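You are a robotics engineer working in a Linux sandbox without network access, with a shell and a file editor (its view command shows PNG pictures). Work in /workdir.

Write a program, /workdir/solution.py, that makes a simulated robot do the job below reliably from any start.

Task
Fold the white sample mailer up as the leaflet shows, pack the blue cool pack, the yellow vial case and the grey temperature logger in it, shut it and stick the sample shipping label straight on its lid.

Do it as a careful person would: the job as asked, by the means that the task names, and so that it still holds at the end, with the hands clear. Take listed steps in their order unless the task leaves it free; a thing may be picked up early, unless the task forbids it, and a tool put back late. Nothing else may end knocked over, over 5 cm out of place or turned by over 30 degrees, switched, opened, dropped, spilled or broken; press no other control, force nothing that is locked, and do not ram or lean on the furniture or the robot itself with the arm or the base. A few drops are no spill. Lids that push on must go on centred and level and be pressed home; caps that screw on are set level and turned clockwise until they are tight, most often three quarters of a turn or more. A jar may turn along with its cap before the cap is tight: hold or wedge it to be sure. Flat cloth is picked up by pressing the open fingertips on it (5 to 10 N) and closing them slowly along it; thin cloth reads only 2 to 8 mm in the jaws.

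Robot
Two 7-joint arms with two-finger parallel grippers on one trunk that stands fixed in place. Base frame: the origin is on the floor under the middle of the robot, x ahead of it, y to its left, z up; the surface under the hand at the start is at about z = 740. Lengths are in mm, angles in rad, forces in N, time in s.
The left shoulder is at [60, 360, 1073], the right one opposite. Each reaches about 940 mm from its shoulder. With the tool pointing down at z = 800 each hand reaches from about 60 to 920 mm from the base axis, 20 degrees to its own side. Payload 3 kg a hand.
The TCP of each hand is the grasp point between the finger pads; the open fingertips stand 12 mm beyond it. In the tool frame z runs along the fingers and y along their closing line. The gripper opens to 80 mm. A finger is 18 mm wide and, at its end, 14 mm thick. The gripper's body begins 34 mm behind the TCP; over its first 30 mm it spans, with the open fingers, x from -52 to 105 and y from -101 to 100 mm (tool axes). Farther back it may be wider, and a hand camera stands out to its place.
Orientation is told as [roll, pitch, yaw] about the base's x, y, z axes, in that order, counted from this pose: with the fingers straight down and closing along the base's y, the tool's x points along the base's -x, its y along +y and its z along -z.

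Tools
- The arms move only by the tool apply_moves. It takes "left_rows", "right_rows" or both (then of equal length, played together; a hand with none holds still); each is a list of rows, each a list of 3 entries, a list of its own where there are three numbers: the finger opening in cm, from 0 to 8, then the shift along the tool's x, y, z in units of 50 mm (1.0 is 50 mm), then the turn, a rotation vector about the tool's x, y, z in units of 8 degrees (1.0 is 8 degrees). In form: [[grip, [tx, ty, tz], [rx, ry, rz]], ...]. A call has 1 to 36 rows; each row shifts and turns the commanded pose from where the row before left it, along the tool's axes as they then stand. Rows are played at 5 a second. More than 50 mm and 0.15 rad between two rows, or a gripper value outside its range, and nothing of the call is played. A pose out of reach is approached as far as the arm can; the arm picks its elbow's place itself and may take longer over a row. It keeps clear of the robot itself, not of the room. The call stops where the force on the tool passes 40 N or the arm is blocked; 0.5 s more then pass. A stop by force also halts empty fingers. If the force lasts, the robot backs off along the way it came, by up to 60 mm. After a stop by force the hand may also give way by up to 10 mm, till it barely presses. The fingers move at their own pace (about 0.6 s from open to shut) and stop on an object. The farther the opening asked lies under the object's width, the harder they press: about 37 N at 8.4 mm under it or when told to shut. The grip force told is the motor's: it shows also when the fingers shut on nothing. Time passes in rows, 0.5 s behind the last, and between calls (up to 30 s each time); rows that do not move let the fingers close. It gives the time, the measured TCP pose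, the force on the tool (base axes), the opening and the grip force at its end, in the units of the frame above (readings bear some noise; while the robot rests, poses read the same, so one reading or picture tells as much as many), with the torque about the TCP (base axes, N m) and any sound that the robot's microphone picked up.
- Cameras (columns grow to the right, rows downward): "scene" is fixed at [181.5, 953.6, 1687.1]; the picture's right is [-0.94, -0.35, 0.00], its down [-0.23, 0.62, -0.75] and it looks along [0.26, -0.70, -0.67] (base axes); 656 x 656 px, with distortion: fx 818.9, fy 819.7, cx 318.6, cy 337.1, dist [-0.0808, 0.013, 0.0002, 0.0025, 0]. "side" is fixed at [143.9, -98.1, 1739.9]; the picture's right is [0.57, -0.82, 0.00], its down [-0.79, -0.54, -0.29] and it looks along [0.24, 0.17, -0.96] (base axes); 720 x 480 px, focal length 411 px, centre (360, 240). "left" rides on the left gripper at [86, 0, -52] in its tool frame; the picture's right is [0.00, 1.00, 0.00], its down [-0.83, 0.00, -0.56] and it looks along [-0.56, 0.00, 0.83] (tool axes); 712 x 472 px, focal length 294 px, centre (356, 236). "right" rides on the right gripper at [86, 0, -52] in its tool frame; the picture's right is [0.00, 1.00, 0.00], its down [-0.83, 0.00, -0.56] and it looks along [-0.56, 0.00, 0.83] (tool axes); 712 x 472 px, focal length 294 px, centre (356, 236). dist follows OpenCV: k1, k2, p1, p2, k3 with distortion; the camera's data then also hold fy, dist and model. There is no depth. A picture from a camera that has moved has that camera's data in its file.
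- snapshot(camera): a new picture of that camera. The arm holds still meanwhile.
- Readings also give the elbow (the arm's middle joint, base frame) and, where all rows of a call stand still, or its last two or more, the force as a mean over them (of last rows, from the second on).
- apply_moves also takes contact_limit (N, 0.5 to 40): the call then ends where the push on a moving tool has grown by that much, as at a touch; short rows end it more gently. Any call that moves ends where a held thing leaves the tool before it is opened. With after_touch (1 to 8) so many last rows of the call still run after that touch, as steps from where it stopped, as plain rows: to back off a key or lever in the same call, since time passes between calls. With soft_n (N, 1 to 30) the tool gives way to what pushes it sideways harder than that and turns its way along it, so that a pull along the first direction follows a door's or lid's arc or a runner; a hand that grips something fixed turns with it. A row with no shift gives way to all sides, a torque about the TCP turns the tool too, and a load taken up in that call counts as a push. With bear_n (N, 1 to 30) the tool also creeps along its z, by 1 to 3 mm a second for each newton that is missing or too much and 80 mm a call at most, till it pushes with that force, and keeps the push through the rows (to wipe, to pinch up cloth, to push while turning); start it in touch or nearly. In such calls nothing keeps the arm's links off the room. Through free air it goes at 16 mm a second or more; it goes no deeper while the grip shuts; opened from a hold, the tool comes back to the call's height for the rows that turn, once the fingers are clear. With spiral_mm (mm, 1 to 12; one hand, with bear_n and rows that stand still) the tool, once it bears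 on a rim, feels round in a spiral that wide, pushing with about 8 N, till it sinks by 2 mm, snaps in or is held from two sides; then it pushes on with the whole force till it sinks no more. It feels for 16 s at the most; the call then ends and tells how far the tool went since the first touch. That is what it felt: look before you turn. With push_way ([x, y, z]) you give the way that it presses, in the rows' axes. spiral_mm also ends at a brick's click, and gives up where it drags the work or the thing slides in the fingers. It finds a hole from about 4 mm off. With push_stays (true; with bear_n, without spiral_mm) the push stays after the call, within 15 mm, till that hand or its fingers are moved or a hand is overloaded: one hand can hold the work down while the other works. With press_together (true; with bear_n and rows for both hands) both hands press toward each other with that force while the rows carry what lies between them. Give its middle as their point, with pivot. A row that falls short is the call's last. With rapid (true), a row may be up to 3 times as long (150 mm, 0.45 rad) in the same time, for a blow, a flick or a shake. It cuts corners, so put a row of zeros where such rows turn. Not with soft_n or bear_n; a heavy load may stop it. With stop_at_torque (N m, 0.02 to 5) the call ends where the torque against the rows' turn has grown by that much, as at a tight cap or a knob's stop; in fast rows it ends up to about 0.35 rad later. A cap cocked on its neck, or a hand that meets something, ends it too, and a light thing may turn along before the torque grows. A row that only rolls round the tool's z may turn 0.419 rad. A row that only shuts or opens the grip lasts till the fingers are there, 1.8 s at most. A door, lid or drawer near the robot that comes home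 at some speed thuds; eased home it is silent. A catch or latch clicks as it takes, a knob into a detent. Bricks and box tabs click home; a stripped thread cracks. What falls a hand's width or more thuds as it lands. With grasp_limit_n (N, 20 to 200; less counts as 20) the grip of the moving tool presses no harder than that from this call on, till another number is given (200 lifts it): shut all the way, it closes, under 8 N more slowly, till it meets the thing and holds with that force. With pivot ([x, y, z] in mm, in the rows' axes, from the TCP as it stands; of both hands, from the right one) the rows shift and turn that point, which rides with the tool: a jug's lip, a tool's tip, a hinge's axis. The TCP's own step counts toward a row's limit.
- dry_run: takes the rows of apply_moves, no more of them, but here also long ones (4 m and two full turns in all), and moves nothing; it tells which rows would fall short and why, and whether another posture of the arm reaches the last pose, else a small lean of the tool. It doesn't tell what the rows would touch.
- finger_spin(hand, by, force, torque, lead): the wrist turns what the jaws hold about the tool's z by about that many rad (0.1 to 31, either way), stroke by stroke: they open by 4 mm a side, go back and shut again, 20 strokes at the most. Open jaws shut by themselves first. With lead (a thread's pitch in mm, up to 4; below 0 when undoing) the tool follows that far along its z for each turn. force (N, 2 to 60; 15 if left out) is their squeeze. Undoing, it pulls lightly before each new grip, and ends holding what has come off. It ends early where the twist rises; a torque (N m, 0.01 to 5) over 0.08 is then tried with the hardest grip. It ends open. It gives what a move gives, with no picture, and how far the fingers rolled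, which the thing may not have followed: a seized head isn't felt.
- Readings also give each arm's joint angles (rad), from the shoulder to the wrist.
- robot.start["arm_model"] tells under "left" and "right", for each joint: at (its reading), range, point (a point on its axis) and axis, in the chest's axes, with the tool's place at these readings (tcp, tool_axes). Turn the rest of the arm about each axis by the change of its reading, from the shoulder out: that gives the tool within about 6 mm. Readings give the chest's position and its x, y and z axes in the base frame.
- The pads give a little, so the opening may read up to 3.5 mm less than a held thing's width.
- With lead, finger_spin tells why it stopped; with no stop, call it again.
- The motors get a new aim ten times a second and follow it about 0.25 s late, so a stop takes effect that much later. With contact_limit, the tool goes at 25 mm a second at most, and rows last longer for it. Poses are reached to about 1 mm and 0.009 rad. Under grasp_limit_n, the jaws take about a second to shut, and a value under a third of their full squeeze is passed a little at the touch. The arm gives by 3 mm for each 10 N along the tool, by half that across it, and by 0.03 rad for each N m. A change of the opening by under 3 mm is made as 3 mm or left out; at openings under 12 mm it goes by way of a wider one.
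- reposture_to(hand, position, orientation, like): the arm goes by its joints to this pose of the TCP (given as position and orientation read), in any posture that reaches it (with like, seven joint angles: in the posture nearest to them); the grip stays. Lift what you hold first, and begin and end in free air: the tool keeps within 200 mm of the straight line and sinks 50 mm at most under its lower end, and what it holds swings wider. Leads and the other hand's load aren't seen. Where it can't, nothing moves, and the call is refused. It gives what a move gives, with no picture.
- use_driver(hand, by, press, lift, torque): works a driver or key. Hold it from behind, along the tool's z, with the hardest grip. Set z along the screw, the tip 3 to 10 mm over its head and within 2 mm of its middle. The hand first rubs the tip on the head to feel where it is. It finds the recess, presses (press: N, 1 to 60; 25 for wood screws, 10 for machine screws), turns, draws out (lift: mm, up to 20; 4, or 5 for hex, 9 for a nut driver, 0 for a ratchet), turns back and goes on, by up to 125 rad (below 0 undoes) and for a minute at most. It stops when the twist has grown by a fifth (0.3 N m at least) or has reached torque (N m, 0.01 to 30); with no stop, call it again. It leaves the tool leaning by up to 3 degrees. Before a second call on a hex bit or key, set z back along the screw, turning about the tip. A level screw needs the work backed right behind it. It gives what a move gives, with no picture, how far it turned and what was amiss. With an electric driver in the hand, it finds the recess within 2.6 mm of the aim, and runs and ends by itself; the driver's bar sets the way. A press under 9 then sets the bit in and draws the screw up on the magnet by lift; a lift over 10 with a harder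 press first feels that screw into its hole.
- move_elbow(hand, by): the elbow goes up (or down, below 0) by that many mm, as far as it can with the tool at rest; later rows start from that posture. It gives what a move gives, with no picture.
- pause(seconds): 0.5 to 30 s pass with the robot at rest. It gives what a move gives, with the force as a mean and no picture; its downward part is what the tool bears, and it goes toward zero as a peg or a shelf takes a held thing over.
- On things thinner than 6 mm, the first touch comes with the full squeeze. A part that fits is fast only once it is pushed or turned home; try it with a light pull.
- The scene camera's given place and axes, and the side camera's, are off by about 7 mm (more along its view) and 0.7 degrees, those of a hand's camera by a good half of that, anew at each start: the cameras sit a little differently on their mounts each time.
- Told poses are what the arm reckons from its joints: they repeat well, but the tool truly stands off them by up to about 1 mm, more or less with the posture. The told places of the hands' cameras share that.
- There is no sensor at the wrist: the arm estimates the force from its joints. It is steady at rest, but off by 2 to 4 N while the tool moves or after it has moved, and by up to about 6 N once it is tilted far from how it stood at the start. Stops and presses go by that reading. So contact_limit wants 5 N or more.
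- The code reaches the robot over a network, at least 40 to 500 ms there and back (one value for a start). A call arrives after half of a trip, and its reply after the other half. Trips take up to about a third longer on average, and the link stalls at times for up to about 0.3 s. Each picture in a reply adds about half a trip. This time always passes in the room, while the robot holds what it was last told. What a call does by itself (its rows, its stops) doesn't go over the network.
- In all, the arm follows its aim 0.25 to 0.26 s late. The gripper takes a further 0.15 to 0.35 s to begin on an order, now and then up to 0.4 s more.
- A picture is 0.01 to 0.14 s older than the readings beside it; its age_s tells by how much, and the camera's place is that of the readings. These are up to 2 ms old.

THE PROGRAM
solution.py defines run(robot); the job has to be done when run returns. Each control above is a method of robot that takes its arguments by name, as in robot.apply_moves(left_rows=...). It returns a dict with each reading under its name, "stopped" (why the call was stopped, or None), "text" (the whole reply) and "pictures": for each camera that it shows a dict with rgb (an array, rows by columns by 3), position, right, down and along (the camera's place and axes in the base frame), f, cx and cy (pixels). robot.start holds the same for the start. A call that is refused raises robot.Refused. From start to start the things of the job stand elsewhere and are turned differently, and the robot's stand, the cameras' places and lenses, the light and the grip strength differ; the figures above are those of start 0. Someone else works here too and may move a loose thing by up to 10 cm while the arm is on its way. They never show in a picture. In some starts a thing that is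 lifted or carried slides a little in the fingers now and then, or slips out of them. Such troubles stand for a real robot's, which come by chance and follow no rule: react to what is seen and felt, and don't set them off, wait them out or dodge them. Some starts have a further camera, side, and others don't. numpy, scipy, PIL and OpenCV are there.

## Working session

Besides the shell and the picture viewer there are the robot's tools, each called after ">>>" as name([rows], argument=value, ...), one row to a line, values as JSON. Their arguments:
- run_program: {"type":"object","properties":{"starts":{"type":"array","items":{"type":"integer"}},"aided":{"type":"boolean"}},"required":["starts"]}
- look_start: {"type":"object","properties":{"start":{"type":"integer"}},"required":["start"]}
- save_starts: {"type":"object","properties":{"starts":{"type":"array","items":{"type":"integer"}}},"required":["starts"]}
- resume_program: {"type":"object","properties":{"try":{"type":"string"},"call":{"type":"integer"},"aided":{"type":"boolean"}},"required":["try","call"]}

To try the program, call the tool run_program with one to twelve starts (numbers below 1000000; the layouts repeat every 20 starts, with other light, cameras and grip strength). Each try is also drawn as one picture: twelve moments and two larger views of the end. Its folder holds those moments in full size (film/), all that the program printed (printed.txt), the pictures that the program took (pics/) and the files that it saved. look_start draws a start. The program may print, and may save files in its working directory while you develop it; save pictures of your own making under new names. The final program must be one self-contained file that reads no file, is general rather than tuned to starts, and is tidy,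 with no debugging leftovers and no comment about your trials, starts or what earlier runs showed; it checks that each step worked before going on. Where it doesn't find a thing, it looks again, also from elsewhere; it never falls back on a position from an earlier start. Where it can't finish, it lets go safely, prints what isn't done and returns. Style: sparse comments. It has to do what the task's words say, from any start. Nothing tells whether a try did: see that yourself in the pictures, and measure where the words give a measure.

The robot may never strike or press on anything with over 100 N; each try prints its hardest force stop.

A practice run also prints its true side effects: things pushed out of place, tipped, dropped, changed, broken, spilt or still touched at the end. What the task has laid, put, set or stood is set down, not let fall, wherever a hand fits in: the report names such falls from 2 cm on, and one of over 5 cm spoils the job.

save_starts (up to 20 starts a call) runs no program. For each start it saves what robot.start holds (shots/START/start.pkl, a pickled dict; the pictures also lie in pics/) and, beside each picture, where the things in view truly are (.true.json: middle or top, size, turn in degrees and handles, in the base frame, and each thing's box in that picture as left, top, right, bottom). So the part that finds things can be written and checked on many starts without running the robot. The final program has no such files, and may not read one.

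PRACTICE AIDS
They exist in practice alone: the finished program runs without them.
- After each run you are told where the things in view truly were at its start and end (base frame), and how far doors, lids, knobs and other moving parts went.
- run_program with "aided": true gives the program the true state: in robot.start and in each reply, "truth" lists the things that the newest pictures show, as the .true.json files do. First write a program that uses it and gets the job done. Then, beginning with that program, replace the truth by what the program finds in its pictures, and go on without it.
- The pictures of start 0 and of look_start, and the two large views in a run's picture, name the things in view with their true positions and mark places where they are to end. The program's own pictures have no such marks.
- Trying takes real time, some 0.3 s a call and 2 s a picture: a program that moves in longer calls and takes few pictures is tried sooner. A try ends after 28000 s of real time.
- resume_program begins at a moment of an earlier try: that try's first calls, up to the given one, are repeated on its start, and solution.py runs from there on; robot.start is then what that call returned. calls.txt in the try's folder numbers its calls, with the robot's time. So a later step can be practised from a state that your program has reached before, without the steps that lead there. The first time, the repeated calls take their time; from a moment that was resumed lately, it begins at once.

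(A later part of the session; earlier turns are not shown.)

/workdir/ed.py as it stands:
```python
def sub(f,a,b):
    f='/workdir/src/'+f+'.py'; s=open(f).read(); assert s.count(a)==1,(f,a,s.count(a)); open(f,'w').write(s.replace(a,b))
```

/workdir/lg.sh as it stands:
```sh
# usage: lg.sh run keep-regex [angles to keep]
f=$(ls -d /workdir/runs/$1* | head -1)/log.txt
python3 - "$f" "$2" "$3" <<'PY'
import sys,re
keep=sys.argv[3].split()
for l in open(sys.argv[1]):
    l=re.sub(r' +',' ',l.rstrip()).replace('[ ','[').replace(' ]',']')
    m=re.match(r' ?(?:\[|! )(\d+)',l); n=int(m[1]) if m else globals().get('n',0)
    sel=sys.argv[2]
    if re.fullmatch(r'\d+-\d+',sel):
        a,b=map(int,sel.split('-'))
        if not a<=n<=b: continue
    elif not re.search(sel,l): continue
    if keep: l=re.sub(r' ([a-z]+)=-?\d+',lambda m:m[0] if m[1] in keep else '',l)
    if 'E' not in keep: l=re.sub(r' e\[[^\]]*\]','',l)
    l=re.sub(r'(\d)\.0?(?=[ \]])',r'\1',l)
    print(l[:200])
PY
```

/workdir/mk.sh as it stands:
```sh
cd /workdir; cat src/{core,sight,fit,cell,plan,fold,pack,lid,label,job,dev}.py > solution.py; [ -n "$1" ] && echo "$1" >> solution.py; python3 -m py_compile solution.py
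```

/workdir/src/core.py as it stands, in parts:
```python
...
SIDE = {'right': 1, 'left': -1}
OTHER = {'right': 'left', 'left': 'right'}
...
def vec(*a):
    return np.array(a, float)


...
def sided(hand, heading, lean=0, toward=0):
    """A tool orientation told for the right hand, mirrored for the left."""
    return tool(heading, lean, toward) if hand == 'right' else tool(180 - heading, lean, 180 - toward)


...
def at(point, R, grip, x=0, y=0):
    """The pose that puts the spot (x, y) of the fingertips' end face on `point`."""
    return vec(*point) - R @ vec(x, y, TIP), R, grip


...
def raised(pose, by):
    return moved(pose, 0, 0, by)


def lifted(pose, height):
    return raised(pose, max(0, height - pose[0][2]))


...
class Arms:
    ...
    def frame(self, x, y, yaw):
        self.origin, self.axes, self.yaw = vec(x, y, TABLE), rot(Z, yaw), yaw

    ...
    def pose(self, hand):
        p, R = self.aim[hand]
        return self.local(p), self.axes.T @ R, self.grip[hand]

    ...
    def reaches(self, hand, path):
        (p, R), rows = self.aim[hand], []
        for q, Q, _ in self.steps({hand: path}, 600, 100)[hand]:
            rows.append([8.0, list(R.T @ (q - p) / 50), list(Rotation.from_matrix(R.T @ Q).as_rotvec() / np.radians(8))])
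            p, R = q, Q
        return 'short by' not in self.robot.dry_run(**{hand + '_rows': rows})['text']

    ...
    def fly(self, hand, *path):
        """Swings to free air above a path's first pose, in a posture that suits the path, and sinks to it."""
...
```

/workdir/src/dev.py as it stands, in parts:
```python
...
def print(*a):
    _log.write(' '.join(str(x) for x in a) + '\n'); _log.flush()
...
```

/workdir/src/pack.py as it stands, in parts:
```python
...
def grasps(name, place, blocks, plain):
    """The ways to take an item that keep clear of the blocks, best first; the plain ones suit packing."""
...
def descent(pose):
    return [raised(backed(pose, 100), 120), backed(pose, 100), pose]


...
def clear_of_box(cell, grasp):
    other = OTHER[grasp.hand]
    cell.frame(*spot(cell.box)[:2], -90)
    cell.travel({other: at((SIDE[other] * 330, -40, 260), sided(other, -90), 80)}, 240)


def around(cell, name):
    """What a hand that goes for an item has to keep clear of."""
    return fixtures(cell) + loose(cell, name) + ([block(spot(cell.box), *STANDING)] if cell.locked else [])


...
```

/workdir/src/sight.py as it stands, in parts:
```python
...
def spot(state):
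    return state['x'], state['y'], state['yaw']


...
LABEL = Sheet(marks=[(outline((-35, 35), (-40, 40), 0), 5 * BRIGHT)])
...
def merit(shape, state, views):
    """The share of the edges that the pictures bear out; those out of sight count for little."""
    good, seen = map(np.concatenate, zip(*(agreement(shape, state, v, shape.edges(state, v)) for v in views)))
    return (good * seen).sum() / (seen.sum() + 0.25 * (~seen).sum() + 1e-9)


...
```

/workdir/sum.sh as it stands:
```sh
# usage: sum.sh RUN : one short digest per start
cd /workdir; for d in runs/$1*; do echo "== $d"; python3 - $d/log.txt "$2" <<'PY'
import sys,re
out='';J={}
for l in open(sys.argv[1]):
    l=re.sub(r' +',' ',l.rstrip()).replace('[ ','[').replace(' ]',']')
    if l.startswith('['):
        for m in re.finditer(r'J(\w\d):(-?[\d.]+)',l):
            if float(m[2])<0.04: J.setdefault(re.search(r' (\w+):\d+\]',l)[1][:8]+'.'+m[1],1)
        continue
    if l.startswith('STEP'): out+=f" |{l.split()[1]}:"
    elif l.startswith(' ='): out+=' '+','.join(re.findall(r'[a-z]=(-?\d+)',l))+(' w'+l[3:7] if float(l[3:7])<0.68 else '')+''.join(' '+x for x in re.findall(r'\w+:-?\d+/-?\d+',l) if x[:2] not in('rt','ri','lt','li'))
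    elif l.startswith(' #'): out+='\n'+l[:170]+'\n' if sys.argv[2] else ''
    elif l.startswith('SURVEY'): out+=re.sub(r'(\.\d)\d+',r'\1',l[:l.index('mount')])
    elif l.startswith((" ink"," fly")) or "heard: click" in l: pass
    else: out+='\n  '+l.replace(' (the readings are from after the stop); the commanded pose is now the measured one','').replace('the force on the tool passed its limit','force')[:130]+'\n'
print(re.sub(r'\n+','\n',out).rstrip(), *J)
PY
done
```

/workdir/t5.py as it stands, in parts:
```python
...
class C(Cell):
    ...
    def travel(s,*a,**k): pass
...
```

>>> run_program(starts=[5,12,14], aided=true)

```text
start 5: the program ran to its end; ended at 83 s after 42 calls; force stops 0; side effects: wm label is still touched; picture: runs/080_start5/film.png
truly, at the start (base frame, mm): white sample mailer middle [409.0, -113.0, 741.0], turned -84.0 degrees; blue cool pack middle [373.0, 233.0, 748.0], turned -92.0 degrees; white sample mailer inside top [413.0, -113.0, 743.0], turned -84.0 degrees; yellow vial case middle [599.0, 146.0, 749.0], turned 143.0 degrees; grey temperature logger middle [414.0, -431.0, 748.0], turned 45.0 degrees; sample shipping label middle [504.0, -383.0, 815.0], turned -67.0 degrees; white sample mailer left back ear middle [480.0, 10.0, 741.0], turned to 0.0 degrees (shut 90.0, open 0.0); white sample mailer left lid wing middle [567.0, 8.0, 741.0], turned to 0.0 degrees (shut 90.0, open 0.0); white sample mailer left wall top middle [392.0, 41.0, 741.0], turned to 0.0 degrees (shut 90.0, open 0.0); white sample mailer left outer wall middle [395.0, 9.0, 741.0], turned to -0.0 degrees (shut 90.0, open 0.0); white sample mailer left inner wall middle [388.0, 72.0, 741.0], turned to 0.0 degrees (shut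 90.0, open 0.0); white sample mailer back wall middle [494.0, -104.0, 741.0], turned to -0.0 degrees (shut 90.0, open 0.0); label feeder middle [544.0, -367.0, 777.0], turned -67.0 degrees; white sample mailer lid middle [577.0, -95.0, 741.0], turned to -0.0 degrees (shut 90.0, open 0.0); white sample mailer left front ear middle [313.0, -8.0, 741.0], turned to -0.0 degrees (shut 90.0, open 0.0); white sample mailer tuck flap middle [657.0, -86.0, 741.0], turned to -0.0 degrees (shut 90.0, open 0.0)
truly, at the end (base frame, mm): white sample mailer middle [409.0, -113.0, 741.0], turned -84.0 degrees; blue cool pack middle [373.0, 233.0, 748.0], turned -92.0 degrees; white sample mailer inside top [413.0, -113.0, 743.0], turned -84.0 degrees; yellow vial case middle [599.0, 146.0, 749.0], turned 143.0 degrees; grey temperature logger middle [414.0, -431.0, 748.0], turned 45.0 degrees; sample shipping label middle [557.0, -66.0, 858.0], turned -90.0 degrees; white sample mailer back wall middle [494.0, -104.0, 741.0], turned to -0.0 degrees (shut 90.0, open 0.0); white sample mailer lid middle [577.0, -95.0, 741.0], turned to -0.0 degrees (shut 90.0, open 0.0); white sample mailer left lid wing middle [567.0, 8.0, 741.0], turned to 0.0 degrees (shut 90.0, open 0.0); white sample mailer left back ear middle [480.0, 10.0, 741.0], turned to 0.0 degrees (shut 90.0, open 0.0); white sample mailer tuck flap middle [657.0, -86.0, 741.0], turned to -0.0 degrees (shut 90.0, open 0.0); white sample mailer left outer wall middle [395.0, 9.0, 741.0], turned to -0.0 degrees (shut 90.0, open 0.0); white sample mailer right lid wing middle [589.0, -197.0, 741.0], turned to 0.0 degrees (shut 90.0, open 0.0); white sample mailer right back ear middle [505.0, -218.0, 741.0], turned to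 0.0 degrees (shut 90.0, open 0.0); white sample mailer left wall top middle [392.0, 41.0, 741.0], turned to 0.0 degrees (shut 90.0, open 0.0); white sample mailer left inner wall middle [388.0, 72.0, 741.0], turned to 0.0 degrees (shut 90.0, open 0.0)
truly, parts that move: white sample mailer left back ear turns from 90 (shut) to 0 (open) degrees: 0 at the start, 0 to 0 on the way, 0 at the end; white sample mailer left lid wing turns from 90 (shut) to 0 (open) degrees: 0 at the start, 0 to 0 on the way, 0 at the end; white sample mailer left wall top turns from 90 (shut) to 0 (open) degrees: 0 at the start, 0 to 0 on the way, 0 at the end; white sample mailer left outer wall turns from 90 (shut) to 0 (open) degrees: -0 at the start, -0 to -0 on the way, -0 at the end; white sample mailer left inner wall turns from 90 (shut) to 0 (open) degrees: 0 at the start, 0 to 0 on the way, 0 at the end; white sample mailer back wall turns from 90 (shut) to 0 (open) degrees: -0 at the start, -0 to -0 on the way, -0 at the end; white sample mailer lid turns from 90 (shut) to 0 (open) degrees: -0 at the start, -0 to -0 on the way, -0 at the end; white sample mailer left front ear turns from 90 (shut) to 0 (open) degrees: -0 at the start, -0 to -0 on the way, -0 at the end

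start 12: the program ran to its end; ended at 96 s after 39 calls; force stops 0; side effects: wm label is still touched; picture: runs/080_start12/film.png
truly, at the start (base frame, mm): white sample mailer middle [388.0, -9.0, 741.0], turned -87.0 degrees; blue cool pack middle [393.0, 365.0, 748.0], turned -131.0 degrees; white sample mailer inside top [392.0, -9.0, 743.0], turned -87.0 degrees; yellow vial case middle [517.0, 300.0, 749.0], turned 43.0 degrees; grey temperature logger middle [356.0, -286.0, 748.0], turned -38.0 degrees; sample shipping label middle [507.0, -257.0, 815.0], turned -81.0 degrees; label feeder middle [549.0, -250.0, 777.0], turned -81.0 degrees; mailer leaflet middle [791.0, 142.0, 873.0], turned -92.0 degrees; white sample mailer right lid wing middle [563.0, -104.0, 741.0], turned to 0.0 degrees (shut 90.0, open 0.0); white sample mailer right back ear middle [478.0, -120.0, 741.0], turned to 0.0 degrees (shut 90.0, open 0.0); white sample mailer right inner wall middle [397.0, -195.0, 741.0], turned to 0.0 degrees (shut 90.0, open 0.0); white sample mailer right wall top middle [395.0, -164.0, 741.0], turned to 0.0 degrees (shut 90.0, open 0.0); white sample mailer right outer wall middle [394.0, -131.0, 741.0], turned to -0.0 degrees (shut 90.0, open 0.0); white sample mailer left lid wing middle [553.0, 102.0, 741.0], turned to 0.0 degrees (shut 90.0, open 0.0); white sample mailer lid middle [557.0, -1.0, 741.0], turned to -0.0 degrees (shut 90.0, open 0.0); white sample mailer left back ear middle [466.0, 110.0, 741.0], turned to 0.0 degrees (shut 90.0, open 0.0)
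truly, at the end (base frame, mm): white sample mailer middle [388.0, -9.0, 741.0], turned -87.0 degrees; blue cool pack middle [393.0, 365.0, 748.0], turned -131.0 degrees; white sample mailer inside top [392.0, -9.0, 743.0], turned -87.0 degrees; yellow vial case middle [517.0, 300.0, 749.0], turned 43.0 degrees; grey temperature logger middle [356.0, -286.0, 748.0], turned -38.0 degrees; sample shipping label middle [483.0, 32.0, 855.0], turned -90.0 degrees; white sample mailer back wall middle [474.0, -5.0, 741.0], turned to -0.0 degrees (shut 90.0, open 0.0); white sample mailer left back ear middle [466.0, 110.0, 741.0], turned to 0.0 degrees (shut 90.0, open 0.0); white sample mailer left outer wall middle [382.0, 113.0, 741.0], turned to -0.0 degrees (shut 90.0, open 0.0); white sample mailer lid middle [557.0, -1.0, 741.0], turned to -0.0 degrees (shut 90.0, open 0.0); white sample mailer left lid wing middle [553.0, 102.0, 741.0], turned to 0.0 degrees (shut 90.0, open 0.0); white sample mailer left wall top middle [380.0, 146.0, 741.0], turned to 0.0 degrees (shut 90.0, open 0.0); white sample mailer front wall middle [303.0, -13.0, 741.0], turned to 0.0 degrees (shut 90.0, open 0.0); white sample mailer right back ear middle [478.0, -120.0, 741.0], turned to 0.0 degrees (shut 90.0, open 0.0); white sample mailer left inner wall middle [379.0, 177.0, 741.0], turned to 0.0 degrees (shut 90.0, open 0.0); white sample mailer left front ear middle [298.0, 102.0, 741.0], turned to -0.0 degrees (shut 90.0, open 0.0)
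truly, parts that move: white sample mailer right lid wing turns from 90 (shut) to 0 (open) degrees: 0 at the start, 0 to 0 on the way, 0 at the end; white sample mailer right back ear turns from 90 (shut) to 0 (open) degrees: 0 at the start, 0 to 0 on the way, 0 at the end; white sample mailer right inner wall turns from 90 (shut) to 0 (open) degrees: 0 at the start, 0 to 0 on the way, 0 at the end; white sample mailer right wall top turns from 90 (shut) to 0 (open) degrees: 0 at the start, 0 to 0 on the way, 0 at the end; white sample mailer right outer wall turns from 90 (shut) to 0 (open) degrees: -0 at the start, -0 to -0 on the way, -0 at the end; white sample mailer left lid wing turns from 90 (shut) to 0 (open) degrees: 0 at the start, 0 to 0 on the way, 0 at the end; white sample mailer lid turns from 90 (shut) to 0 (open) degrees: -0 at the start, -0 to -0 on the way, -0 at the end; white sample mailer left back ear turns from 90 (shut) to 0 (open) degrees: 0 at the start, 0 to 0 on the way, 0 at the end

start 14: the program ran to its end; ended at 78 s after 40 calls; force stops 0; side effects: wm label is still touched; picture: runs/080_start14/film.png
truly, at the start (base frame, mm): white sample mailer middle [459.0, -130.0, 741.0], turned -94.0 degrees; blue cool pack middle [487.0, 257.0, 748.0], turned 22.0 degrees; white sample mailer inside top [463.0, -130.0, 743.0], turned -94.0 degrees; yellow vial case middle [668.0, 120.0, 749.0], turned 42.0 degrees; grey temperature logger middle [394.0, -423.0, 748.0], turned 53.0 degrees; sample shipping label middle [602.0, -366.0, 815.0], turned -66.0 degrees; white sample mailer left inner wall middle [472.0, 57.0, 741.0], turned to 0.0 degrees (shut 90.0, open 0.0); white sample mailer left wall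 top middle [470.0, 25.0, 741.0], turned to 0.0 degrees (shut 90.0, open 0.0); white sample mailer left outer wall middle [467.0, -7.0, 741.0], turned to -0.0 degrees (shut 90.0, open 0.0); white sample mailer left back ear middle [551.0, -21.0, 741.0], turned to 0.0 degrees (shut 90.0, open 0.0); white sample mailer left front ear middle [383.0, -9.0, 741.0], turned to -0.0 degrees (shut 90.0, open 0.0); white sample mailer right inner wall middle [445.0, -316.0, 741.0], turned to 0.0 degrees (shut 90.0, open 0.0); white sample mailer left lid wing middle [636.0, -39.0, 741.0], turned to 0.0 degrees (shut 90.0, open 0.0); white sample mailer right wall top middle [447.0, -284.0, 741.0], turned to 0.0 degrees (shut 90.0, open 0.0); white sample mailer back wall middle [544.0, -136.0, 741.0], turned to -0.0 degrees (shut 90.0, open 0.0); white sample mailer right outer wall middle [450.0, -252.0, 741.0], turned to -0.0 degrees (shut 90.0, open 0.0)
truly, at the end (base frame, mm): white sample mailer middle [459.0, -130.0, 741.0], turned -94.0 degrees; blue cool pack middle [487.0, 257.0, 748.0], turned 22.0 degrees; white sample mailer inside top [463.0, -130.0, 743.0], turned -94.0 degrees; yellow vial case middle [668.0, 120.0, 749.0], turned 42.0 degrees; grey temperature logger middle [394.0, -423.0, 748.0], turned 53.0 degrees; sample shipping label middle [525.0, -115.0, 858.0], turned -90.0 degrees; white sample mailer back wall middle [544.0, -136.0, 741.0], turned to -0.0 degrees (shut 90.0, open 0.0); white sample mailer left outer wall middle [467.0, -7.0, 741.0], turned to -0.0 degrees (shut 90.0, open 0.0); white sample mailer left back ear middle [551.0, -21.0, 741.0], turned to 0.0 degrees (shut 90.0, open 0.0); white sample mailer front wall middle [374.0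, -123.0, 741.0], turned to 0.0 degrees (shut 90.0, open 0.0); white sample mailer lid middle [628.0, -142.0, 741.0], turned to -0.0 degrees (shut 90.0, open 0.0); white sample mailer left wall top middle [470.0, 25.0, 741.0], turned to 0.0 degrees (shut 90.0, open 0.0); white sample mailer right back ear middle [534.0, -250.0, 741.0], turned to 0.0 degrees (shut 90.0, open 0.0); white sample mailer right outer wall middle [450.0, -252.0, 741.0], turned to -0.0 degrees (shut 90.0, open 0.0); white sample mailer left front ear middle [383.0, -9.0, 741.0], turned to -0.0 degrees (shut 90.0, open 0.0); white sample mailer left lid wing middle [636.0, -39.0, 741.0], turned to 0.0 degrees (shut 90.0, open 0.0)
truly, parts that move: white sample mailer left inner wall turns from 90 (shut) to 0 (open) degrees: 0 at the start, 0 to 0 on the way, 0 at the end; white sample mailer left wall top turns from 90 (shut) to 0 (open) degrees: 0 at the start, 0 to 0 on the way, 0 at the end; white sample mailer left outer wall turns from 90 (shut) to 0 (open) degrees: -0 at the start, -0 to -0 on the way, -0 at the end; white sample mailer left back ear turns from 90 (shut) to 0 (open) degrees: 0 at the start, 0 to 0 on the way, 0 at the end; white sample mailer left front ear turns from 90 (shut) to 0 (open) degrees: -0 at the start, -0 to -0 on the way, -0 at the end; white sample mailer right inner wall turns from 90 (shut) to 0 (open) degrees: 0 at the start, 0 to 0 on the way, 0 at the end; white sample mailer left lid wing turns from 90 (shut) to 0 (open) degrees: 0 at the start, 0 to 0 on the way, 0 at the end; white sample mailer right wall top turns from 90 (shut) to 0 (open) degrees: 0 at the start, 0 to 0 on the way, 0 at the end
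```

```bash
cd /workdir; for s in 5 12 14; do ./lg.sh 080_start$s "21-60" | sed 's/| box[^L]*LAB/LAB/; s/reposture_to it found no way there; nothing moved//' | cut -c1-150; done
```

```text
[21 t=48 fly:302] r[1.1 -20.5 280] F[0 1 -2] g80 LAB[0.7 -1.2 75] y-0 t0 z[74 76]
 refused 21  peel_label act
 fly 23 r 1.4 -0.4 -1.6 2.7 2.4 0.2 1.6 -> 1 -0.7 -1 2.6 2.4 -0.4 1.7 peel_label act
[25 t=55 fly:307] r[-0.4 -58.9 110.6] F[-1 0 0] g32 LAB[0.7 -1.2 75] y-0 t0 z[74 76]
[26 t=56 peel_label:1440] r[0.5 -31.1 85.5] F[-2 0 0] g32 LAB[0.7 -1.2 75] y-0 t0 z[74 76]
[27 t=58 peel_label:1441] r[0.6 -32.2 86.4] F[-1 0 -1] g15 LAB[1.1 -0.3 80] y-0 t0 z[75 84]
[28 t=59 peel_label:1442] r[1 -35.6 94.8] F[-1 0 8] g0 LAB[0.5 1 85] y-0 t0 z[75 94]
[29 t=62 peel_label:1443] r[0.9 -63.2 169.3] F[0 0 -2] g0 LAB[0.7 -37.1 138] y-0 t50 z[108 169]
Q [1.1 -0.4 -1.3 2.7 2.4 0.1 1.7]
[30 t=64 fly:302] r[501.9 -107.8 280.1] F[-2 1 -2] g0 LAB[491 -83 249] y23 t50 z[218 279]
 refused 30  inspect_label act
 refused 31  inspect_label act
 refused 32  inspect_label act
 refused 33  inspect_label act
 refused 34  inspect_label act
 fly 36 r 0.9 -0.4 -0.7 2.5 1.3 -0.1 1.5 -> -0.1 -0.5 0.3 2.8 2.4 0.3 0.7 inspect_label act
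 fly 37 r 0.9 -0.1 -0.5 2.3 0.3 0.2 1.3 -> 0.8 -0.4 -0.5 2.9 0.6 -0.1 0.8 inspect_label act
 fly 38 r 0.9 0.5 0 2.1 -1.9 0.7 0.9 -> 0.7 -0.1 -0.1 2.4 -1.8 0.5 0.7 inspect_label act
[40 t=78 fly:307] r[159.9 -32.4 142.2] F[0 1 1] g0 LAB[160 2 118] y0 t36 z[95 142]
[41 t=83 inspect_label:1451] l[160.1 40.9 261.6] F[-1 0 -1] g80 LAB[161 1 118] y0 t37 z[94 141]
INSPECT [1.5 1.7 -0.3] 0.7243526008474226
Q [0.7 0.3 -0 2.4 -2.2 0.7 1.1]
[21 t=57 fly:302] r[-2 -18.8 280.5] F[0 1 -1] g80 LAB[0.1 0.8 75] y-0 t0 z[74 76]
 fly 22 r 2.1 1 -1.4 2.8 2.5 0.6 -3 -> 2.6 0.9 -2 2.9 1.8 0.5 -2.7 peel_label act
[24 t=67 fly:307] r[-0.4 -58.9 110.6] F[2 1 0] g32 LAB[0.1 0.8 75] y-0 t0 z[74 76]
[25 t=69 peel_label:1440] r[-0.1 -31.8 85.4] F[1 0 0] g32 LAB[0.1 0.8 75] y-0 t0 z[74 76]
[26 t=70 peel_label:1441] r[-0.4 -32.5 86.2] F[2 1 0] g15 LAB[0.1 0.8 79] y-0 t0 z[75 82]
[27 t=72 peel_label:1442] r[0.5 -35.5 95.9] F[1 5 9] g0 LAB[0.5 -3.4 93] y-0 t43 z[75 111]
[28 t=76 peel_label:1443] r[0.8 -62.6 168.8] F[2 0 1] g0 LAB[0.6 -33.8 135] y-0 t50 z[104 165]
Q [2.3 0.9 -1.6 2.9 2.4 0.5 -3]
[29 t=77 fly:302] r[457.9 -34.6 279.6] F[1 1 0] g0 LAB[453 -5.9 246] y9 t51 z[215 276]
 refused 29  inspect_label act
 refused 30  inspect_label act
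 refused 31  inspect_label act
 refused 32  inspect_label act
 fly 34 r 1.9 0.8 -1 2.4 0.1 0.6 -0.9 -> 2.3 0.9 -1.7 2.3 0.3 1.1 -1.3 inspect_label act
 fly 35 r 1.1 0.6 -0 1.9 -1.6 0.9 0.9 -> 1 -0 -0.1 2.4 -1.6 0.8 0.6 inspect_label act
[37 t=89 fly:307] r[159.1 -32.7 141.2] F[1 1 1] g0 LAB[158 4.1 115] y0 t36 z[91 138]
[38 t=95 inspect_label:1451] l[160.3 40.4 261.4] F[1 -1 0] g80 LAB[158 4.1 115] y0 t37 z[91 139]
INSPECT [-2.4 4.4 0.7] 0.8487725300383758
Q [1 0.3 -0.1 2.4 -1.8 0.8 1]
[21 t=45 peel_label:1430] l[-281.3 -19.8 221.6] F[0 1 0] g80 LAB[366 2 75] y24 t0 z[74 76]
[22 t=48 peel_label:1432] r[0.9 -19.9 201.5] F[-1 0 0] g80 LAB[4.4 0.6 75] y0 t0 z[74 76]
 ink 0.41
 ink 0.31
[24 t=49 fly:302] r[-2.5 -22.8 280.4] F[0 1 1] g80 LAB[1.8 -2 75] y-0 t0 z[74 76]
 fly 25 r -1.6 1 1.1 2.4 -2.3 0.2 -0.5 -> -1.7 0.3 1.4 2.3 -2.2 -0.4 -0.1 peel_label act
[27 t=57 fly:307] r[-0.1 -59 111] F[1 1 0] g32 LAB[1.8 -2 75] y-0 t0 z[74 76]
[28 t=58 peel_label:1440] r[0.1 -31.5 85] F[2 -1 0] g32 LAB[1.8 -2 75] y-0 t0 z[74 76]
[29 t=59 peel_label:1441] r[-0.1 -32.2 86.3] F[1 1 0] g16 LAB[1.8 -2 80] y-0 t7 z[75 85]
[30 t=61 peel_label:1442] r[0.5 -36.1 93.6] F[0 3 3] g0 LAB[1.9 -4.2 90] y-0 t33 z[75 104]
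[31 t=64 peel_label:1443] r[-0.4 -63.2 169.1] F[1 2 -1] g0 LAB[0.4 -36.5 139] y-0 t50 z[108 169]
Q [-1.6 0.7 1.2 2.4 -2.4 0 -0.3]
[32 t=65 fly:302] r[435.1 21.2 279.8] F[1 2 -1] g0 LAB[426 45.1 249] y24 t50 z[219 280]
 refused 32  inspect_label act
 refused 33  inspect_label act
 refused 34  inspect_label act
 fly 36 r 0.9 0.4 0 2.3 -2 0.8 1.1 -> 0.6 -0.2 -0.1 2.6 -1.9 0.5 0.7 inspect_label act
[38 t=73 fly:307] r[159.1 -32.5 141.1] F[0 1 -3] g0 LAB[160 0.1 117] y0 t36 z[94 141]
[39 t=78 inspect_label:1451] l[160 41.3 261.9] F[-1 0 -1] g80 LAB[160 0.1 118] y0 t37 z[94 141]
INSPECT [0 0.2 -0] 0.5691122884707434
Q [0.6 0.2 -0 2.6 -2.3 0.7 1.2]
```

```bash
cd /workdir; python3 - <<'E'
from ed import sub
sub('pack',"""    cell.frame(*spot(before))
    cell.travel({hand: descent(pose)[0]}, 240)
""","""    cell.travel({hand: descent(pose)[0]}, 240)
    if not cell.reaches(hand, descent(pose)):
        cell.fly(hand, *descent(pose))
""")
sub('pack',"""def clear_of_box(cell, grasp):
    other = OTHER[grasp.hand]
    cell.frame(*spot(cell.box)[:2], -90)
    cell.travel({other: at((SIDE[other] * 330, -40, 260), sided(other, -90), 80)}, 240)
""","""def gets_at(cell, name, grasp, *onward):
    \"\"\"Takes the other hand away and tells whether this one reaches the item; the work frame is then the item's.\"\"\"
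    other = OTHER[grasp.hand]
    cell.frame(*spot(cell.box)[:2], -90)
    cell.travel({other: at((SIDE[other] * 330, -40, 260), sided(other, -90), 80)}, 240)
    cell.frame(*spot(cell.places[name]))
    return cell.reaches(grasp.hand, [lifted(cell.pose(grasp.hand), 240), *descent(grasp.pose), *onward])
""")
sub('pack',"""Looks at an item from close by and grips it; the work frame is then the item's.""","""Looks at an item from close by and grips it.""")
sub('pack',"""if not cell.reaches(grasp.hand, [*descent(grasp.pose), raised(there, 80), there]):""","""if not gets_at(cell, name, grasp, raised(there, 80), there):""")
sub('pack',"""            clear_of_box(cell, grasp)
            take""","""            take""")
sub('pack',"""    cell.frame(*spot(cell.places[name]))
    usable = (g for g in grasps(name, spot(cell.places[name]), around(cell, name), True) if cell.reaches(g.hand, descent(g.pose)))
    grasp = next(usable, None)
""","""    grasp = next((g for g in grasps(name, spot(cell.places[name]), around(cell, name), True) if gets_at(cell, name, g)), None)
""")
sub('pack',"""    clear_of_box(cell, grasp)
    take""","""    take""")
sub('label',"""    print('INSPECT', vec(*spot(best)), merit(LABEL, best, views))
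""","")
E
bash mk.sh
```

```text
(no output)
```

>>> run_program(starts=[67,72,65,74], aided=true)

```text
start 67: the program ran to its end; ended at 1269 s after 554 calls; force stops 1, the hardest at 40 N; side effects: none; picture: runs/081_start67/film.png
truly, at the start (base frame, mm): white sample mailer middle [423.0, -65.0, 741.0], turned -65.0 degrees; blue cool pack middle [331.0, 261.0, 748.0], turned 144.0 degrees; white sample mailer inside top [427.0, -63.0, 743.0], turned -65.0 degrees; yellow vial case middle [623.0, 226.0, 749.0], turned -119.0 degrees; grey temperature logger middle [459.0, -360.0, 748.0], turned 134.0 degrees; sample shipping label middle [585.0, -297.0, 815.0], turned -121.0 degrees; white sample mailer left lid wing middle [533.0, 101.0, 741.0], turned to 0.0 degrees (shut 90.0, open 0.0); white sample mailer left back ear middle [450.0, 75.0, 741.0], turned to 0.0 degrees (shut 90.0, open 0.0); label feeder middle [622.0, -319.0, 777.0], turned -121.0 degrees; white sample mailer left inner wall middle [343.0, 104.0, 741.0], turned to 0.0 degrees (shut 90.0, open 0.0); white sample mailer left wall top middle [357.0, 75.0, 741.0], turned to 0.0 degrees (shut 90.0, open 0.0); white sample mailer left outer wall middle [371.0, 46.0, 741.0], turned to -0.0 degrees (shut 90.0, open 0.0); white sample mailer right inner wall middle [503.0, -233.0, 741.0], turned to 0.0 degrees (shut 90.0, open 0.0); white sample mailer lid middle [576.0, 8.0, 741.0], turned to -0.0 degrees (shut 90.0, open 0.0); white sample mailer right wall top middle [490.0, -205.0, 741.0], turned to 0.0 degrees (shut 90.0, open 0.0); white sample mailer back wall middle [501.0, -28.0, 741.0], turned to -0.0 degrees (shut 90.0, open 0.0)
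truly, at the end (base frame, mm): white sample mailer middle [493.0, 61.0, 741.0], turned -93.0 degrees; blue cool pack middle [491.0, 108.0, 751.0], turned 175.0 degrees; white sample mailer inside top [497.0, 61.0, 743.0], turned -93.0 degrees; grey temperature logger middle [490.0, 59.0, 751.0], turned 177.0 degrees; sample shipping label middle [489.0, 45.0, 799.0], turned -93.0 degrees; white sample mailer left wall top middle [499.0, 151.0, 800.0], turned to 89.6 degrees (shut 90.0, open 0.0); white sample mailer right wall top middle [488.0, -29.0, 800.0], turned to 88.1 degrees (shut 90.0, open 0.0); white sample mailer left lid wing middle [498.0, 139.0, 776.0], turned to 99.7 degrees (shut 90.0, open 0.0); white sample mailer left outer wall middle [499.0, 155.0, 771.0], turned to 89.5 degrees (shut 90.0, open 0.0); white sample mailer right lid wing middle [489.0, -19.0, 776.0], turned to 94.8 degrees (shut 90.0, open 0.0); white sample mailer left front ear middle [467.0, 153.0, 769.0], turned to 89.5 degrees (shut 90.0, open 0.0); white sample mailer left inner wall middle [498.0, 147.0, 771.0], turned to 89.7 degrees (shut 90.0, open 0.0); white sample mailer right outer wall middle [488.0, -32.0, 771.0], turned to 89.5 degrees (shut 90.0, open 0.0); white sample mailer right front ear middle [456.0, -27.0, 769.0], turned to 89.5 degrees (shut 90.0, open 0.0); white sample mailer right inner wall middle [488.0, -25.0, 771.0], turned to 91.2 degrees (shut 90.0, open 0.0); white sample mailer left back ear middle [530.0, 149.0, 769.0], turned to 89.5 degrees (shut 90.0, open 0.0)
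truly, parts that move: white sample mailer left lid wing turns from 90 (shut) to 0 (open) degrees: 0 at the start, 0 to 172 on the way, 99.7 at the end; white sample mailer left back ear turns from 90 (shut) to 0 (open) degrees: 0 at the start, -2.1 to 142.3 on the way, 89.5 at the end; white sample mailer left inner wall turns from 90 (shut) to 0 (open) degrees: 0 at the start, 0 to 109.7 on the way, 89.7 at the end; white sample mailer left wall top turns from 90 (shut) to 0 (open) degrees: 0 at the start, 0 to 98.5 on the way, 89.6 at the end; white sample mailer left outer wall turns from 90 (shut) to 0 (open) degrees: -0 at the start, -0 to 90.4 on the way, 89.5 at the end; white sample mailer right inner wall turns from 90 (shut) to 0 (open) degrees: 0 at the start, 0 to 111.3 on the way, 91.2 at the end; white sample mailer lid turns from 90 (shut) to 0 (open) degrees: -0 at the start, -1.6 to 91.5 on the way, 91.5 at the end; white sample mailer right wall top turns from 90 (shut) to 0 (open) degrees: 0 at the start, -0.2 to 98.8 on the way, 88.1 at the end
DONE

start 72: the program ran to its end; ended at 1272 s after 603 calls; force stops 0; side effects: none; picture: runs/081_start72/film.png
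truly, at the start (base frame, mm): white sample mailer middle [388.0, -9.0, 741.0], turned -87.0 degrees; blue cool pack middle [393.0, 365.0, 748.0], turned -131.0 degrees; white sample mailer inside top [392.0, -9.0, 743.0], turned -87.0 degrees; yellow vial case middle [517.0, 300.0, 749.0], turned 43.0 degrees; grey temperature logger middle [356.0, -286.0, 748.0], turned -38.0 degrees; sample shipping label middle [507.0, -257.0, 815.0], turned -81.0 degrees; mailer leaflet middle [791.0, 142.0, 873.0], turned -92.0 degrees; label feeder middle [549.0, -250.0, 777.0], turned -81.0 degrees; white sample mailer left lid wing middle [553.0, 102.0, 741.0], turned to 0.0 degrees (shut 90.0, open 0.0); white sample mailer right back ear middle [478.0, -120.0, 741.0], turned to 0.0 degrees (shut 90.0, open 0.0); white sample mailer left back ear middle [466.0, 110.0, 741.0], turned to 0.0 degrees (shut 90.0, open 0.0); white sample mailer right lid wing middle [563.0, -104.0, 741.0], turned to 0.0 degrees (shut 90.0, open 0.0); white sample mailer right inner wall middle [397.0, -195.0, 741.0], turned to 0.0 degrees (shut 90.0, open 0.0); white sample mailer right wall top middle [395.0, -164.0, 741.0], turned to 0.0 degrees (shut 90.0, open 0.0); white sample mailer right outer wall middle [394.0, -131.0, 741.0], turned to -0.0 degrees (shut 90.0, open 0.0); white sample mailer tuck flap middle [637.0, 3.0, 741.0], turned to -0.0 degrees (shut 90.0, open 0.0)
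truly, at the end (base frame, mm): white sample mailer middle [478.0, 189.0, 741.0], turned -93.0 degrees; blue cool pack middle [476.0, 233.0, 751.0], turned 176.0 degrees; white sample mailer inside top [482.0, 189.0, 743.0], turned -93.0 degrees; yellow vial case middle [470.0, 143.0, 752.0], turned -3.0 degrees; sample shipping label middle [474.0, 167.0, 799.0], turned -93.0 degrees; white sample mailer left wall top middle [483.0, 279.0, 800.0], turned to 90.2 degrees (shut 90.0, open 0.0); white sample mailer right wall top middle [474.0, 99.0, 800.0], turned to 88.8 degrees (shut 90.0, open 0.0); white sample mailer left lid wing middle [483.0, 267.0, 776.0], turned to 100.5 degrees (shut 90.0, open 0.0); white sample mailer left outer wall middle [484.0, 283.0, 771.0], turned to 89.5 degrees (shut 90.0, open 0.0); white sample mailer left front ear middle [452.0, 281.0, 769.0], turned to 89.5 degrees (shut 90.0, open 0.0); white sample mailer right lid wing middle [475.0, 108.0, 776.0], turned to 93.2 degrees (shut 90.0, open 0.0); white sample mailer left inner wall middle [483.0, 275.0, 771.0], turned to 89.1 degrees (shut 90.0, open 0.0); white sample mailer right outer wall middle [473.0, 96.0, 771.0], turned to 89.5 degrees (shut 90.0, open 0.0); white sample mailer right front ear middle [442.0, 101.0, 769.0], turned to 89.5 degrees (shut 90.0, open 0.0); white sample mailer right inner wall middle [474.0, 103.0, 771.0], turned to 90.5 degrees (shut 90.0, open 0.0); white sample mailer left back ear middle [515.0, 277.0, 769.0], turned to 89.5 degrees (shut 90.0, open 0.0)
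truly, parts that move: white sample mailer left lid wing turns from 90 (shut) to 0 (open) degrees: 0 at the start, 0 to 172 on the way, 100.5 at the end; white sample mailer right back ear turns from 90 (shut) to 0 (open) degrees: 0 at the start, -2.3 to 144.3 on the way, 89.5 at the end; white sample mailer left back ear turns from 90 (shut) to 0 (open) degrees: 0 at the start, -2.3 to 147.1 on the way, 89.5 at the end; white sample mailer right lid wing turns from 90 (shut) to 0 (open) degrees: 0 at the start, 0 to 160.9 on the way, 93.2 at the end; white sample mailer right inner wall turns from 90 (shut) to 0 (open) degrees: 0 at the start, 0 to 110.3 on the way, 90.5 at the end; white sample mailer right wall top turns from 90 (shut) to 0 (open) degrees: 0 at the start, -0.2 to 99.4 on the way, 88.8 at the end; white sample mailer right outer wall turns from 90 (shut) to 0 (open) degrees: -0 at the start, -0 to 90.4 on the way, 89.5 at the end; white sample mailer tuck flap turns from 90 (shut) to 0 (open) degrees: -0 at the start, -0 to 112.6 on the way, 88 at the end
DONE

start 65: the program ran to its end; ended at 752 s after 357 calls; force stops 0; side effects: none; picture: runs/081_start65/film.png
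truly, at the start (base frame, mm): white sample mailer middle [409.0, -113.0, 741.0], turned -84.0 degrees; blue cool pack middle [373.0, 233.0, 748.0], turned -92.0 degrees; white sample mailer inside top [413.0, -113.0, 743.0], turned -84.0 degrees; yellow vial case middle [599.0, 146.0, 749.0], turned 143.0 degrees; grey temperature logger middle [414.0, -431.0, 748.0], turned 45.0 degrees; sample shipping label middle [504.0, -383.0, 815.0], turned -67.0 degrees; label feeder middle [544.0, -367.0, 777.0], turned -67.0 degrees; white sample mailer left back ear middle [480.0, 10.0, 741.0], turned to 0.0 degrees (shut 90.0, open 0.0); white sample mailer right inner wall middle [429.0, -299.0, 741.0], turned to 0.0 degrees (shut 90.0, open 0.0); white sample mailer left wall top middle [392.0, 41.0, 741.0], turned to 0.0 degrees (shut 90.0, open 0.0); white sample mailer left lid wing middle [567.0, 8.0, 741.0], turned to 0.0 degrees (shut 90.0, open 0.0); white sample mailer left outer wall middle [395.0, 9.0, 741.0], turned to -0.0 degrees (shut 90.0, open 0.0); white sample mailer left inner wall middle [388.0, 72.0, 741.0], turned to 0.0 degrees (shut 90.0, open 0.0); white sample mailer right back ear middle [505.0, -218.0, 741.0], turned to 0.0 degrees (shut 90.0, open 0.0); white sample mailer right wall top middle [425.0, -267.0, 741.0], turned to 0.0 degrees (shut 90.0, open 0.0); white sample mailer right outer wall middle [422.0, -235.0, 741.0], turned to -0.0 degrees (shut 90.0, open 0.0)
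truly, at the end (base frame, mm): white sample mailer middle [552.0, 95.0, 741.0], turned -90.0 degrees; blue cool pack middle [554.0, 138.0, 751.0], turned -1.0 degrees; white sample mailer inside top [556.0, 95.0, 743.0], turned -90.0 degrees; yellow vial case middle [535.0, 238.0, 749.0], turned 180.0 degrees; grey temperature logger middle [414.0, -431.0, 748.0], turned 45.0 degrees; sample shipping label middle [504.0, -383.0, 815.0], turned -67.0 degrees; label feeder middle [544.0, -367.0, 777.0], turned -67.0 degrees; white sample mailer left lid wing middle [608.0, 198.0, 855.0], turned to 1.3 degrees (shut 90.0, open 0.0); white sample mailer left wall top middle [552.0, 185.0, 800.0], turned to 89.5 degrees (shut 90.0, open 0.0); white sample mailer tuck flap middle [609.0, 95.0, 935.0], turned to -0.0 degrees (shut 90.0, open 0.0); white sample mailer left outer wall middle [552.0, 188.0, 771.0], turned to 89.5 degrees (shut 90.0, open 0.0); white sample mailer left front ear middle [521.0, 185.0, 769.0], turned to 89.5 degrees (shut 90.0, open 0.0); white sample mailer left inner wall middle [552.0, 181.0, 771.0], turned to 89.8 degrees (shut 90.0, open 0.0); white sample mailer left back ear middle [584.0, 185.0, 769.0], turned to 89.5 degrees (shut 90.0, open 0.0); white sample mailer lid middle [609.0, 95.0, 854.0], turned to -0.2 degrees (shut 90.0, open 0.0); white sample mailer front wall middle [496.0, 95.0, 770.0], turned to 90.1 degrees (shut 90.0, open 0.0)
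truly, parts that move: white sample mailer left back ear turns from 90 (shut) to 0 (open) degrees: 0 at the start, -1.8 to 146.2 on the way, 89.5 at the end; white sample mailer right inner wall turns from 90 (shut) to 0 (open) degrees: 0 at the start, 0 to 109 on the way, 90.6 at the end; white sample mailer left wall top turns from 90 (shut) to 0 (open) degrees: 0 at the start, 0 to 98.7 on the way, 89.5 at the end; white sample mailer left lid wing turns from 90 (shut) to 0 (open) degrees: 0 at the start, 0 to 5.3 on the way, 1.3 at the end; white sample mailer left outer wall turns from 90 (shut) to 0 (open) degrees: -0 at the start, -0 to 90.4 on the way, 89.5 at the end; white sample mailer left inner wall turns from 90 (shut) to 0 (open) degrees: 0 at the start, 0 to 109.8 on the way, 89.8 at the end; white sample mailer right back ear turns from 90 (shut) to 0 (open) degrees: 0 at the start, -1.8 to 142.4 on the way, 89.5 at the end; white sample mailer right wall top turns from 90 (shut) to 0 (open) degrees: 0 at the start, -0.2 to 99.5 on the way, 88.7 at the end
GIVEUP packing the vial case there is no way to move the vial case

start 74: the program ran to its end; ended at 1260 s after 518 calls; force stops 0; side effects: none; picture: runs/081_start74/film.png
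truly, at the start (base frame, mm): white sample mailer middle [459.0, -130.0, 741.0], turned -94.0 degrees; blue cool pack middle [487.0, 257.0, 748.0], turned 22.0 degrees; white sample mailer inside top [463.0, -130.0, 743.0], turned -94.0 degrees; yellow vial case middle [668.0, 120.0, 749.0], turned 42.0 degrees; grey temperature logger middle [394.0, -423.0, 748.0], turned 53.0 degrees; sample shipping label middle [602.0, -366.0, 815.0], turned -66.0 degrees; white sample mailer left inner wall middle [472.0, 57.0, 741.0], turned to 0.0 degrees (shut 90.0, open 0.0); white sample mailer left wall top middle [470.0, 25.0, 741.0], turned to 0.0 degrees (shut 90.0, open 0.0); white sample mailer left outer wall middle [467.0, -7.0, 741.0], turned to -0.0 degrees (shut 90.0, open 0.0); label feeder middle [641.0, -348.0, 777.0], turned -66.0 degrees; white sample mailer left back ear middle [551.0, -21.0, 741.0], turned to 0.0 degrees (shut 90.0, open 0.0); white sample mailer left front ear middle [383.0, -9.0, 741.0], turned to -0.0 degrees (shut 90.0, open 0.0); white sample mailer right inner wall middle [445.0, -316.0, 741.0], turned to 0.0 degrees (shut 90.0, open 0.0); white sample mailer right wall top middle [447.0, -284.0, 741.0], turned to 0.0 degrees (shut 90.0, open 0.0); white sample mailer right back ear middle [534.0, -250.0, 741.0], turned to 0.0 degrees (shut 90.0, open 0.0); white sample mailer left lid wing middle [636.0, -39.0, 741.0], turned to 0.0 degrees (shut 90.0, open 0.0)
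truly, at the end (base frame, mm): white sample mailer middle [526.0, 45.0, 741.0], turned -90.0 degrees; yellow vial case middle [523.0, 0.0, 752.0], turned 0.0 degrees; grey temperature logger middle [525.0, 43.0, 751.0], turned 0.0 degrees; sample shipping label middle [522.0, 29.0, 799.0], turned -90.0 degrees; white sample mailer left wall top middle [526.0, 135.0, 800.0], turned to 88.5 degrees (shut 90.0, open 0.0); white sample mailer right wall top middle [526.0, -45.0, 800.0], turned to 89.5 degrees (shut 90.0, open 0.0); white sample mailer left lid wing middle [527.0, 124.0, 776.0], turned to 99.5 degrees (shut 90.0, open 0.0); white sample mailer right lid wing middle [526.0, -35.0, 776.0], turned to 95.3 degrees (shut 90.0, open 0.0); white sample mailer left outer wall middle [526.0, 139.0, 771.0], turned to 89.5 degrees (shut 90.0, open 0.0); white sample mailer right outer wall middle [526.0, -49.0, 771.0], turned to 89.5 degrees (shut 90.0, open 0.0); white sample mailer left front ear middle [494.0, 135.0, 769.0], turned to 89.5 degrees (shut 90.0, open 0.0); white sample mailer right front ear middle [494.0, -45.0, 769.0], turned to 89.5 degrees (shut 90.0, open 0.0); white sample mailer left inner wall middle [526.0, 131.0, 771.0], turned to 90.7 degrees (shut 90.0, open 0.0); white sample mailer right inner wall middle [526.0, -41.0, 771.0], turned to 89.8 degrees (shut 90.0, open 0.0); white sample mailer left back ear middle [557.0, 135.0, 769.0], turned to 89.5 degrees (shut 90.0, open 0.0); white sample mailer right back ear middle [557.0, -45.0, 769.0], turned to 89.5 degrees (shut 90.0, open 0.0)
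truly, parts that move: white sample mailer left inner wall turns from 90 (shut) to 0 (open) degrees: 0 at the start, 0 to 109.9 on the way, 90.7 at the end; white sample mailer left wall top turns from 90 (shut) to 0 (open) degrees: 0 at the start, 0 to 99.5 on the way, 88.5 at the end; white sample mailer left outer wall turns from 90 (shut) to 0 (open) degrees: -0 at the start, -0 to 90.4 on the way, 89.5 at the end; white sample mailer left back ear turns from 90 (shut) to 0 (open) degrees: 0 at the start, -1.9 to 144.2 on the way, 89.5 at the end; white sample mailer left front ear turns from 90 (shut) to 0 (open) degrees: -0 at the start, -0 to 144.3 on the way, 89.5 at the end; white sample mailer right inner wall turns from 90 (shut) to 0 (open) degrees: 0 at the start, 0 to 103 on the way, 89.8 at the end; white sample mailer right wall top turns from 90 (shut) to 0 (open) degrees: 0 at the start, -0.2 to 99.3 on the way, 89.5 at the end; white sample mailer right back ear turns from 90 (shut) to 0 (open) degrees: 0 at the start, -1.9 to 143.8 on the way, 89.5 at the end
DONE
```

```bash
cd /workdir; bash sum.sh 081
```

```text
== runs/081_start65
 |-1:SURVEY 301.6 [409.2 -113.6 -83.9] start [394.7 0. -90.] home [554.7 95. -90.]  |0: |1:  
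   ! 61 stopped in row 6 (right hand): the arm was blocked (arm near the robot's body); the commanded pose is now the measured one
  folding the front wall: stopped in row 6 (right hand): the arm was blocked (arm near the robot's body); the commanded pose is now 
 3
   ! 90 right hand OOR: row 2 (row 2: the arm would meet the robot's body; short by 19.0 mm and 0.0 rad)
 77 |2: 76,38 |3: 78,1 |4: 77 77,73,88,87 |5: 77,73,86,89 |6: 28 |7: 90,90,91,90,89 |8: 23 |9:
   ! 297 stopped in row 6 (left hand): the held thing left the tool; the commanded pose is now the measured one
 90,90,89,90,88 |10:  |11:
   ! 344 stopped in row 17 (left hand): the held thing left the tool; the commanded pose is now the measured one
  packing the vial case: the item slipped out of the fingers
 
  GIVEUP packing the vial case there is no way to move the vial case fold_fro.r4 back_out.r4 fly.r4 fly.r6
== runs/081_start67
 |-1:SURVEY 251.4 [423.3 -65. -64.6] start [344.5 40. -90.] home [489.5 75. -90.]  |0: |1:   79 |2: 78,37 |3:
   fit reach 14 worth 0.60 [350.7 40.6 -87.3]
   fit reach 154 worth 0.61 [351. 41.8 -87.3]
 79,1 w0.63 |4: 77 77,73,85,88 |5: 77,74,86,87 |6: 25 |7:
   ! 265 stopped in row 2 (right hand): force at 40 N
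 91,89,90,90,89 |8: 23 |9: 91,90,89,90,89 |10:  |11:  |12:  |13: 1,96 |14: -0,99,47 |15: 91,85 |16: 90 |17: 91
  DONE carry.l4
== runs/081_start72
 |-1:SURVEY 251.5 [388. -10.4 -87.3] start [344.5 65. -90.] home [479.5 185. -90.]  |0: |1:   78 |2: 78,37 |3: 79,1 w0.67 |4: 77 77,73,88,87 |5:
  folding the right ears: the mailer is not where it was
   fit reach 14 worth 0.24 [491.6 180.1 -87.2]
   fit reach 154 worth 0.67 [371.7 127.4 -91.3]
 77,72,-1,1 77
   ! 236 stopped in row 3 (left hand): the arm was blocked (arm near the robot's body); the commanded pose is now the measured one
  folding the right ears: stopped in row 3 (left hand): the arm was blocked (arm near the robot's body); the commanded pose is now t
   ! 240 stopped in row 4 (left hand): the arm was blocked (arm near the robot's body); the commanded pose is now the measured one
   ! 242 stopped in row 2 (left hand): the arm was blocked (arm near the robot's body); the commanded pose is now the measured one
   ! 243 stopped in row 1 (left hand): the arm was blocked (arm near the robot's body); the commanded pose is now the measured one
   ! 245 stopped in row 1 (left hand): the arm was blocked (arm near the robot's body); the commanded pose is now the measured one
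 77,73,87,86 |6:
   ! 266 left hand OOR: row 4 (row 4: joint 5, 6 at its end (1 is at the shoulder); short by 28.0 mm and 0.0 rad)
 24 |7: 90,90,90,89,89 lfe:87/74 |8: 8 lfe:87/77 19 29 |9: 91,90,90,89,88 |10:  |11:  |12:
   dry 426 left hand would fall short: row 5, 6, 7, 8, 9 (row 5: the arm would meet the other arm; short by 19.0 mm and 0.017 rad; a
  |13: 1,96 |14: 1,98,52 |15: 92,88 |16:
   refused 541 reposture_to it found no way there; nothing moved inspect_label lay_label
   refused 542 reposture_to it found no way there; nothing moved inspect_label lay_label
 91 |17: 91
  DONE carry.l4 __init__.r6 fly.l5 take.r4 pack.r4
== runs/081_start74
 |-1:SURVEY 301.2 [458.6 -130.2 -94.2] start [394.3 0. -90.] home [524.3 45. -90.]  |0: |1:  
   ! 76 right hand OOR: row 2 (row 2: the arm would meet the robot's body; short by 22.0 mm and 0.0 rad)
 78 |2: 78,39 |3: 79,1 |4: 79 79,73,87,87 |5: 79,72,86,86 |6: 29 |7: 89,90,90,91,89 lfe:87/78 |8: 20 |9:
   ! 276 stopped in row 8 (left hand): the held thing left the tool; the commanded pose is now the measured one
 89,90,90,90,88 |10:  |11:  |12:  |13: 1,95 |14: 1,98,49 |15: 92,88 |16:
   refused 451 reposture_to it found no way there; nothing moved inspect_label lay_label
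   refused 452 reposture_to it found no way there; nothing moved inspect_label lay_label
   refused 453 reposture_to it found no way there; nothing moved inspect_label lay_label
   refused 454 reposture_to it found no way there; nothing moved inspect_label lay_label
   refused 455 reposture_to it found no way there; nothing moved inspect_label lay_label
 90 |17: 90
  DONE fly.r4 fly.r6
```

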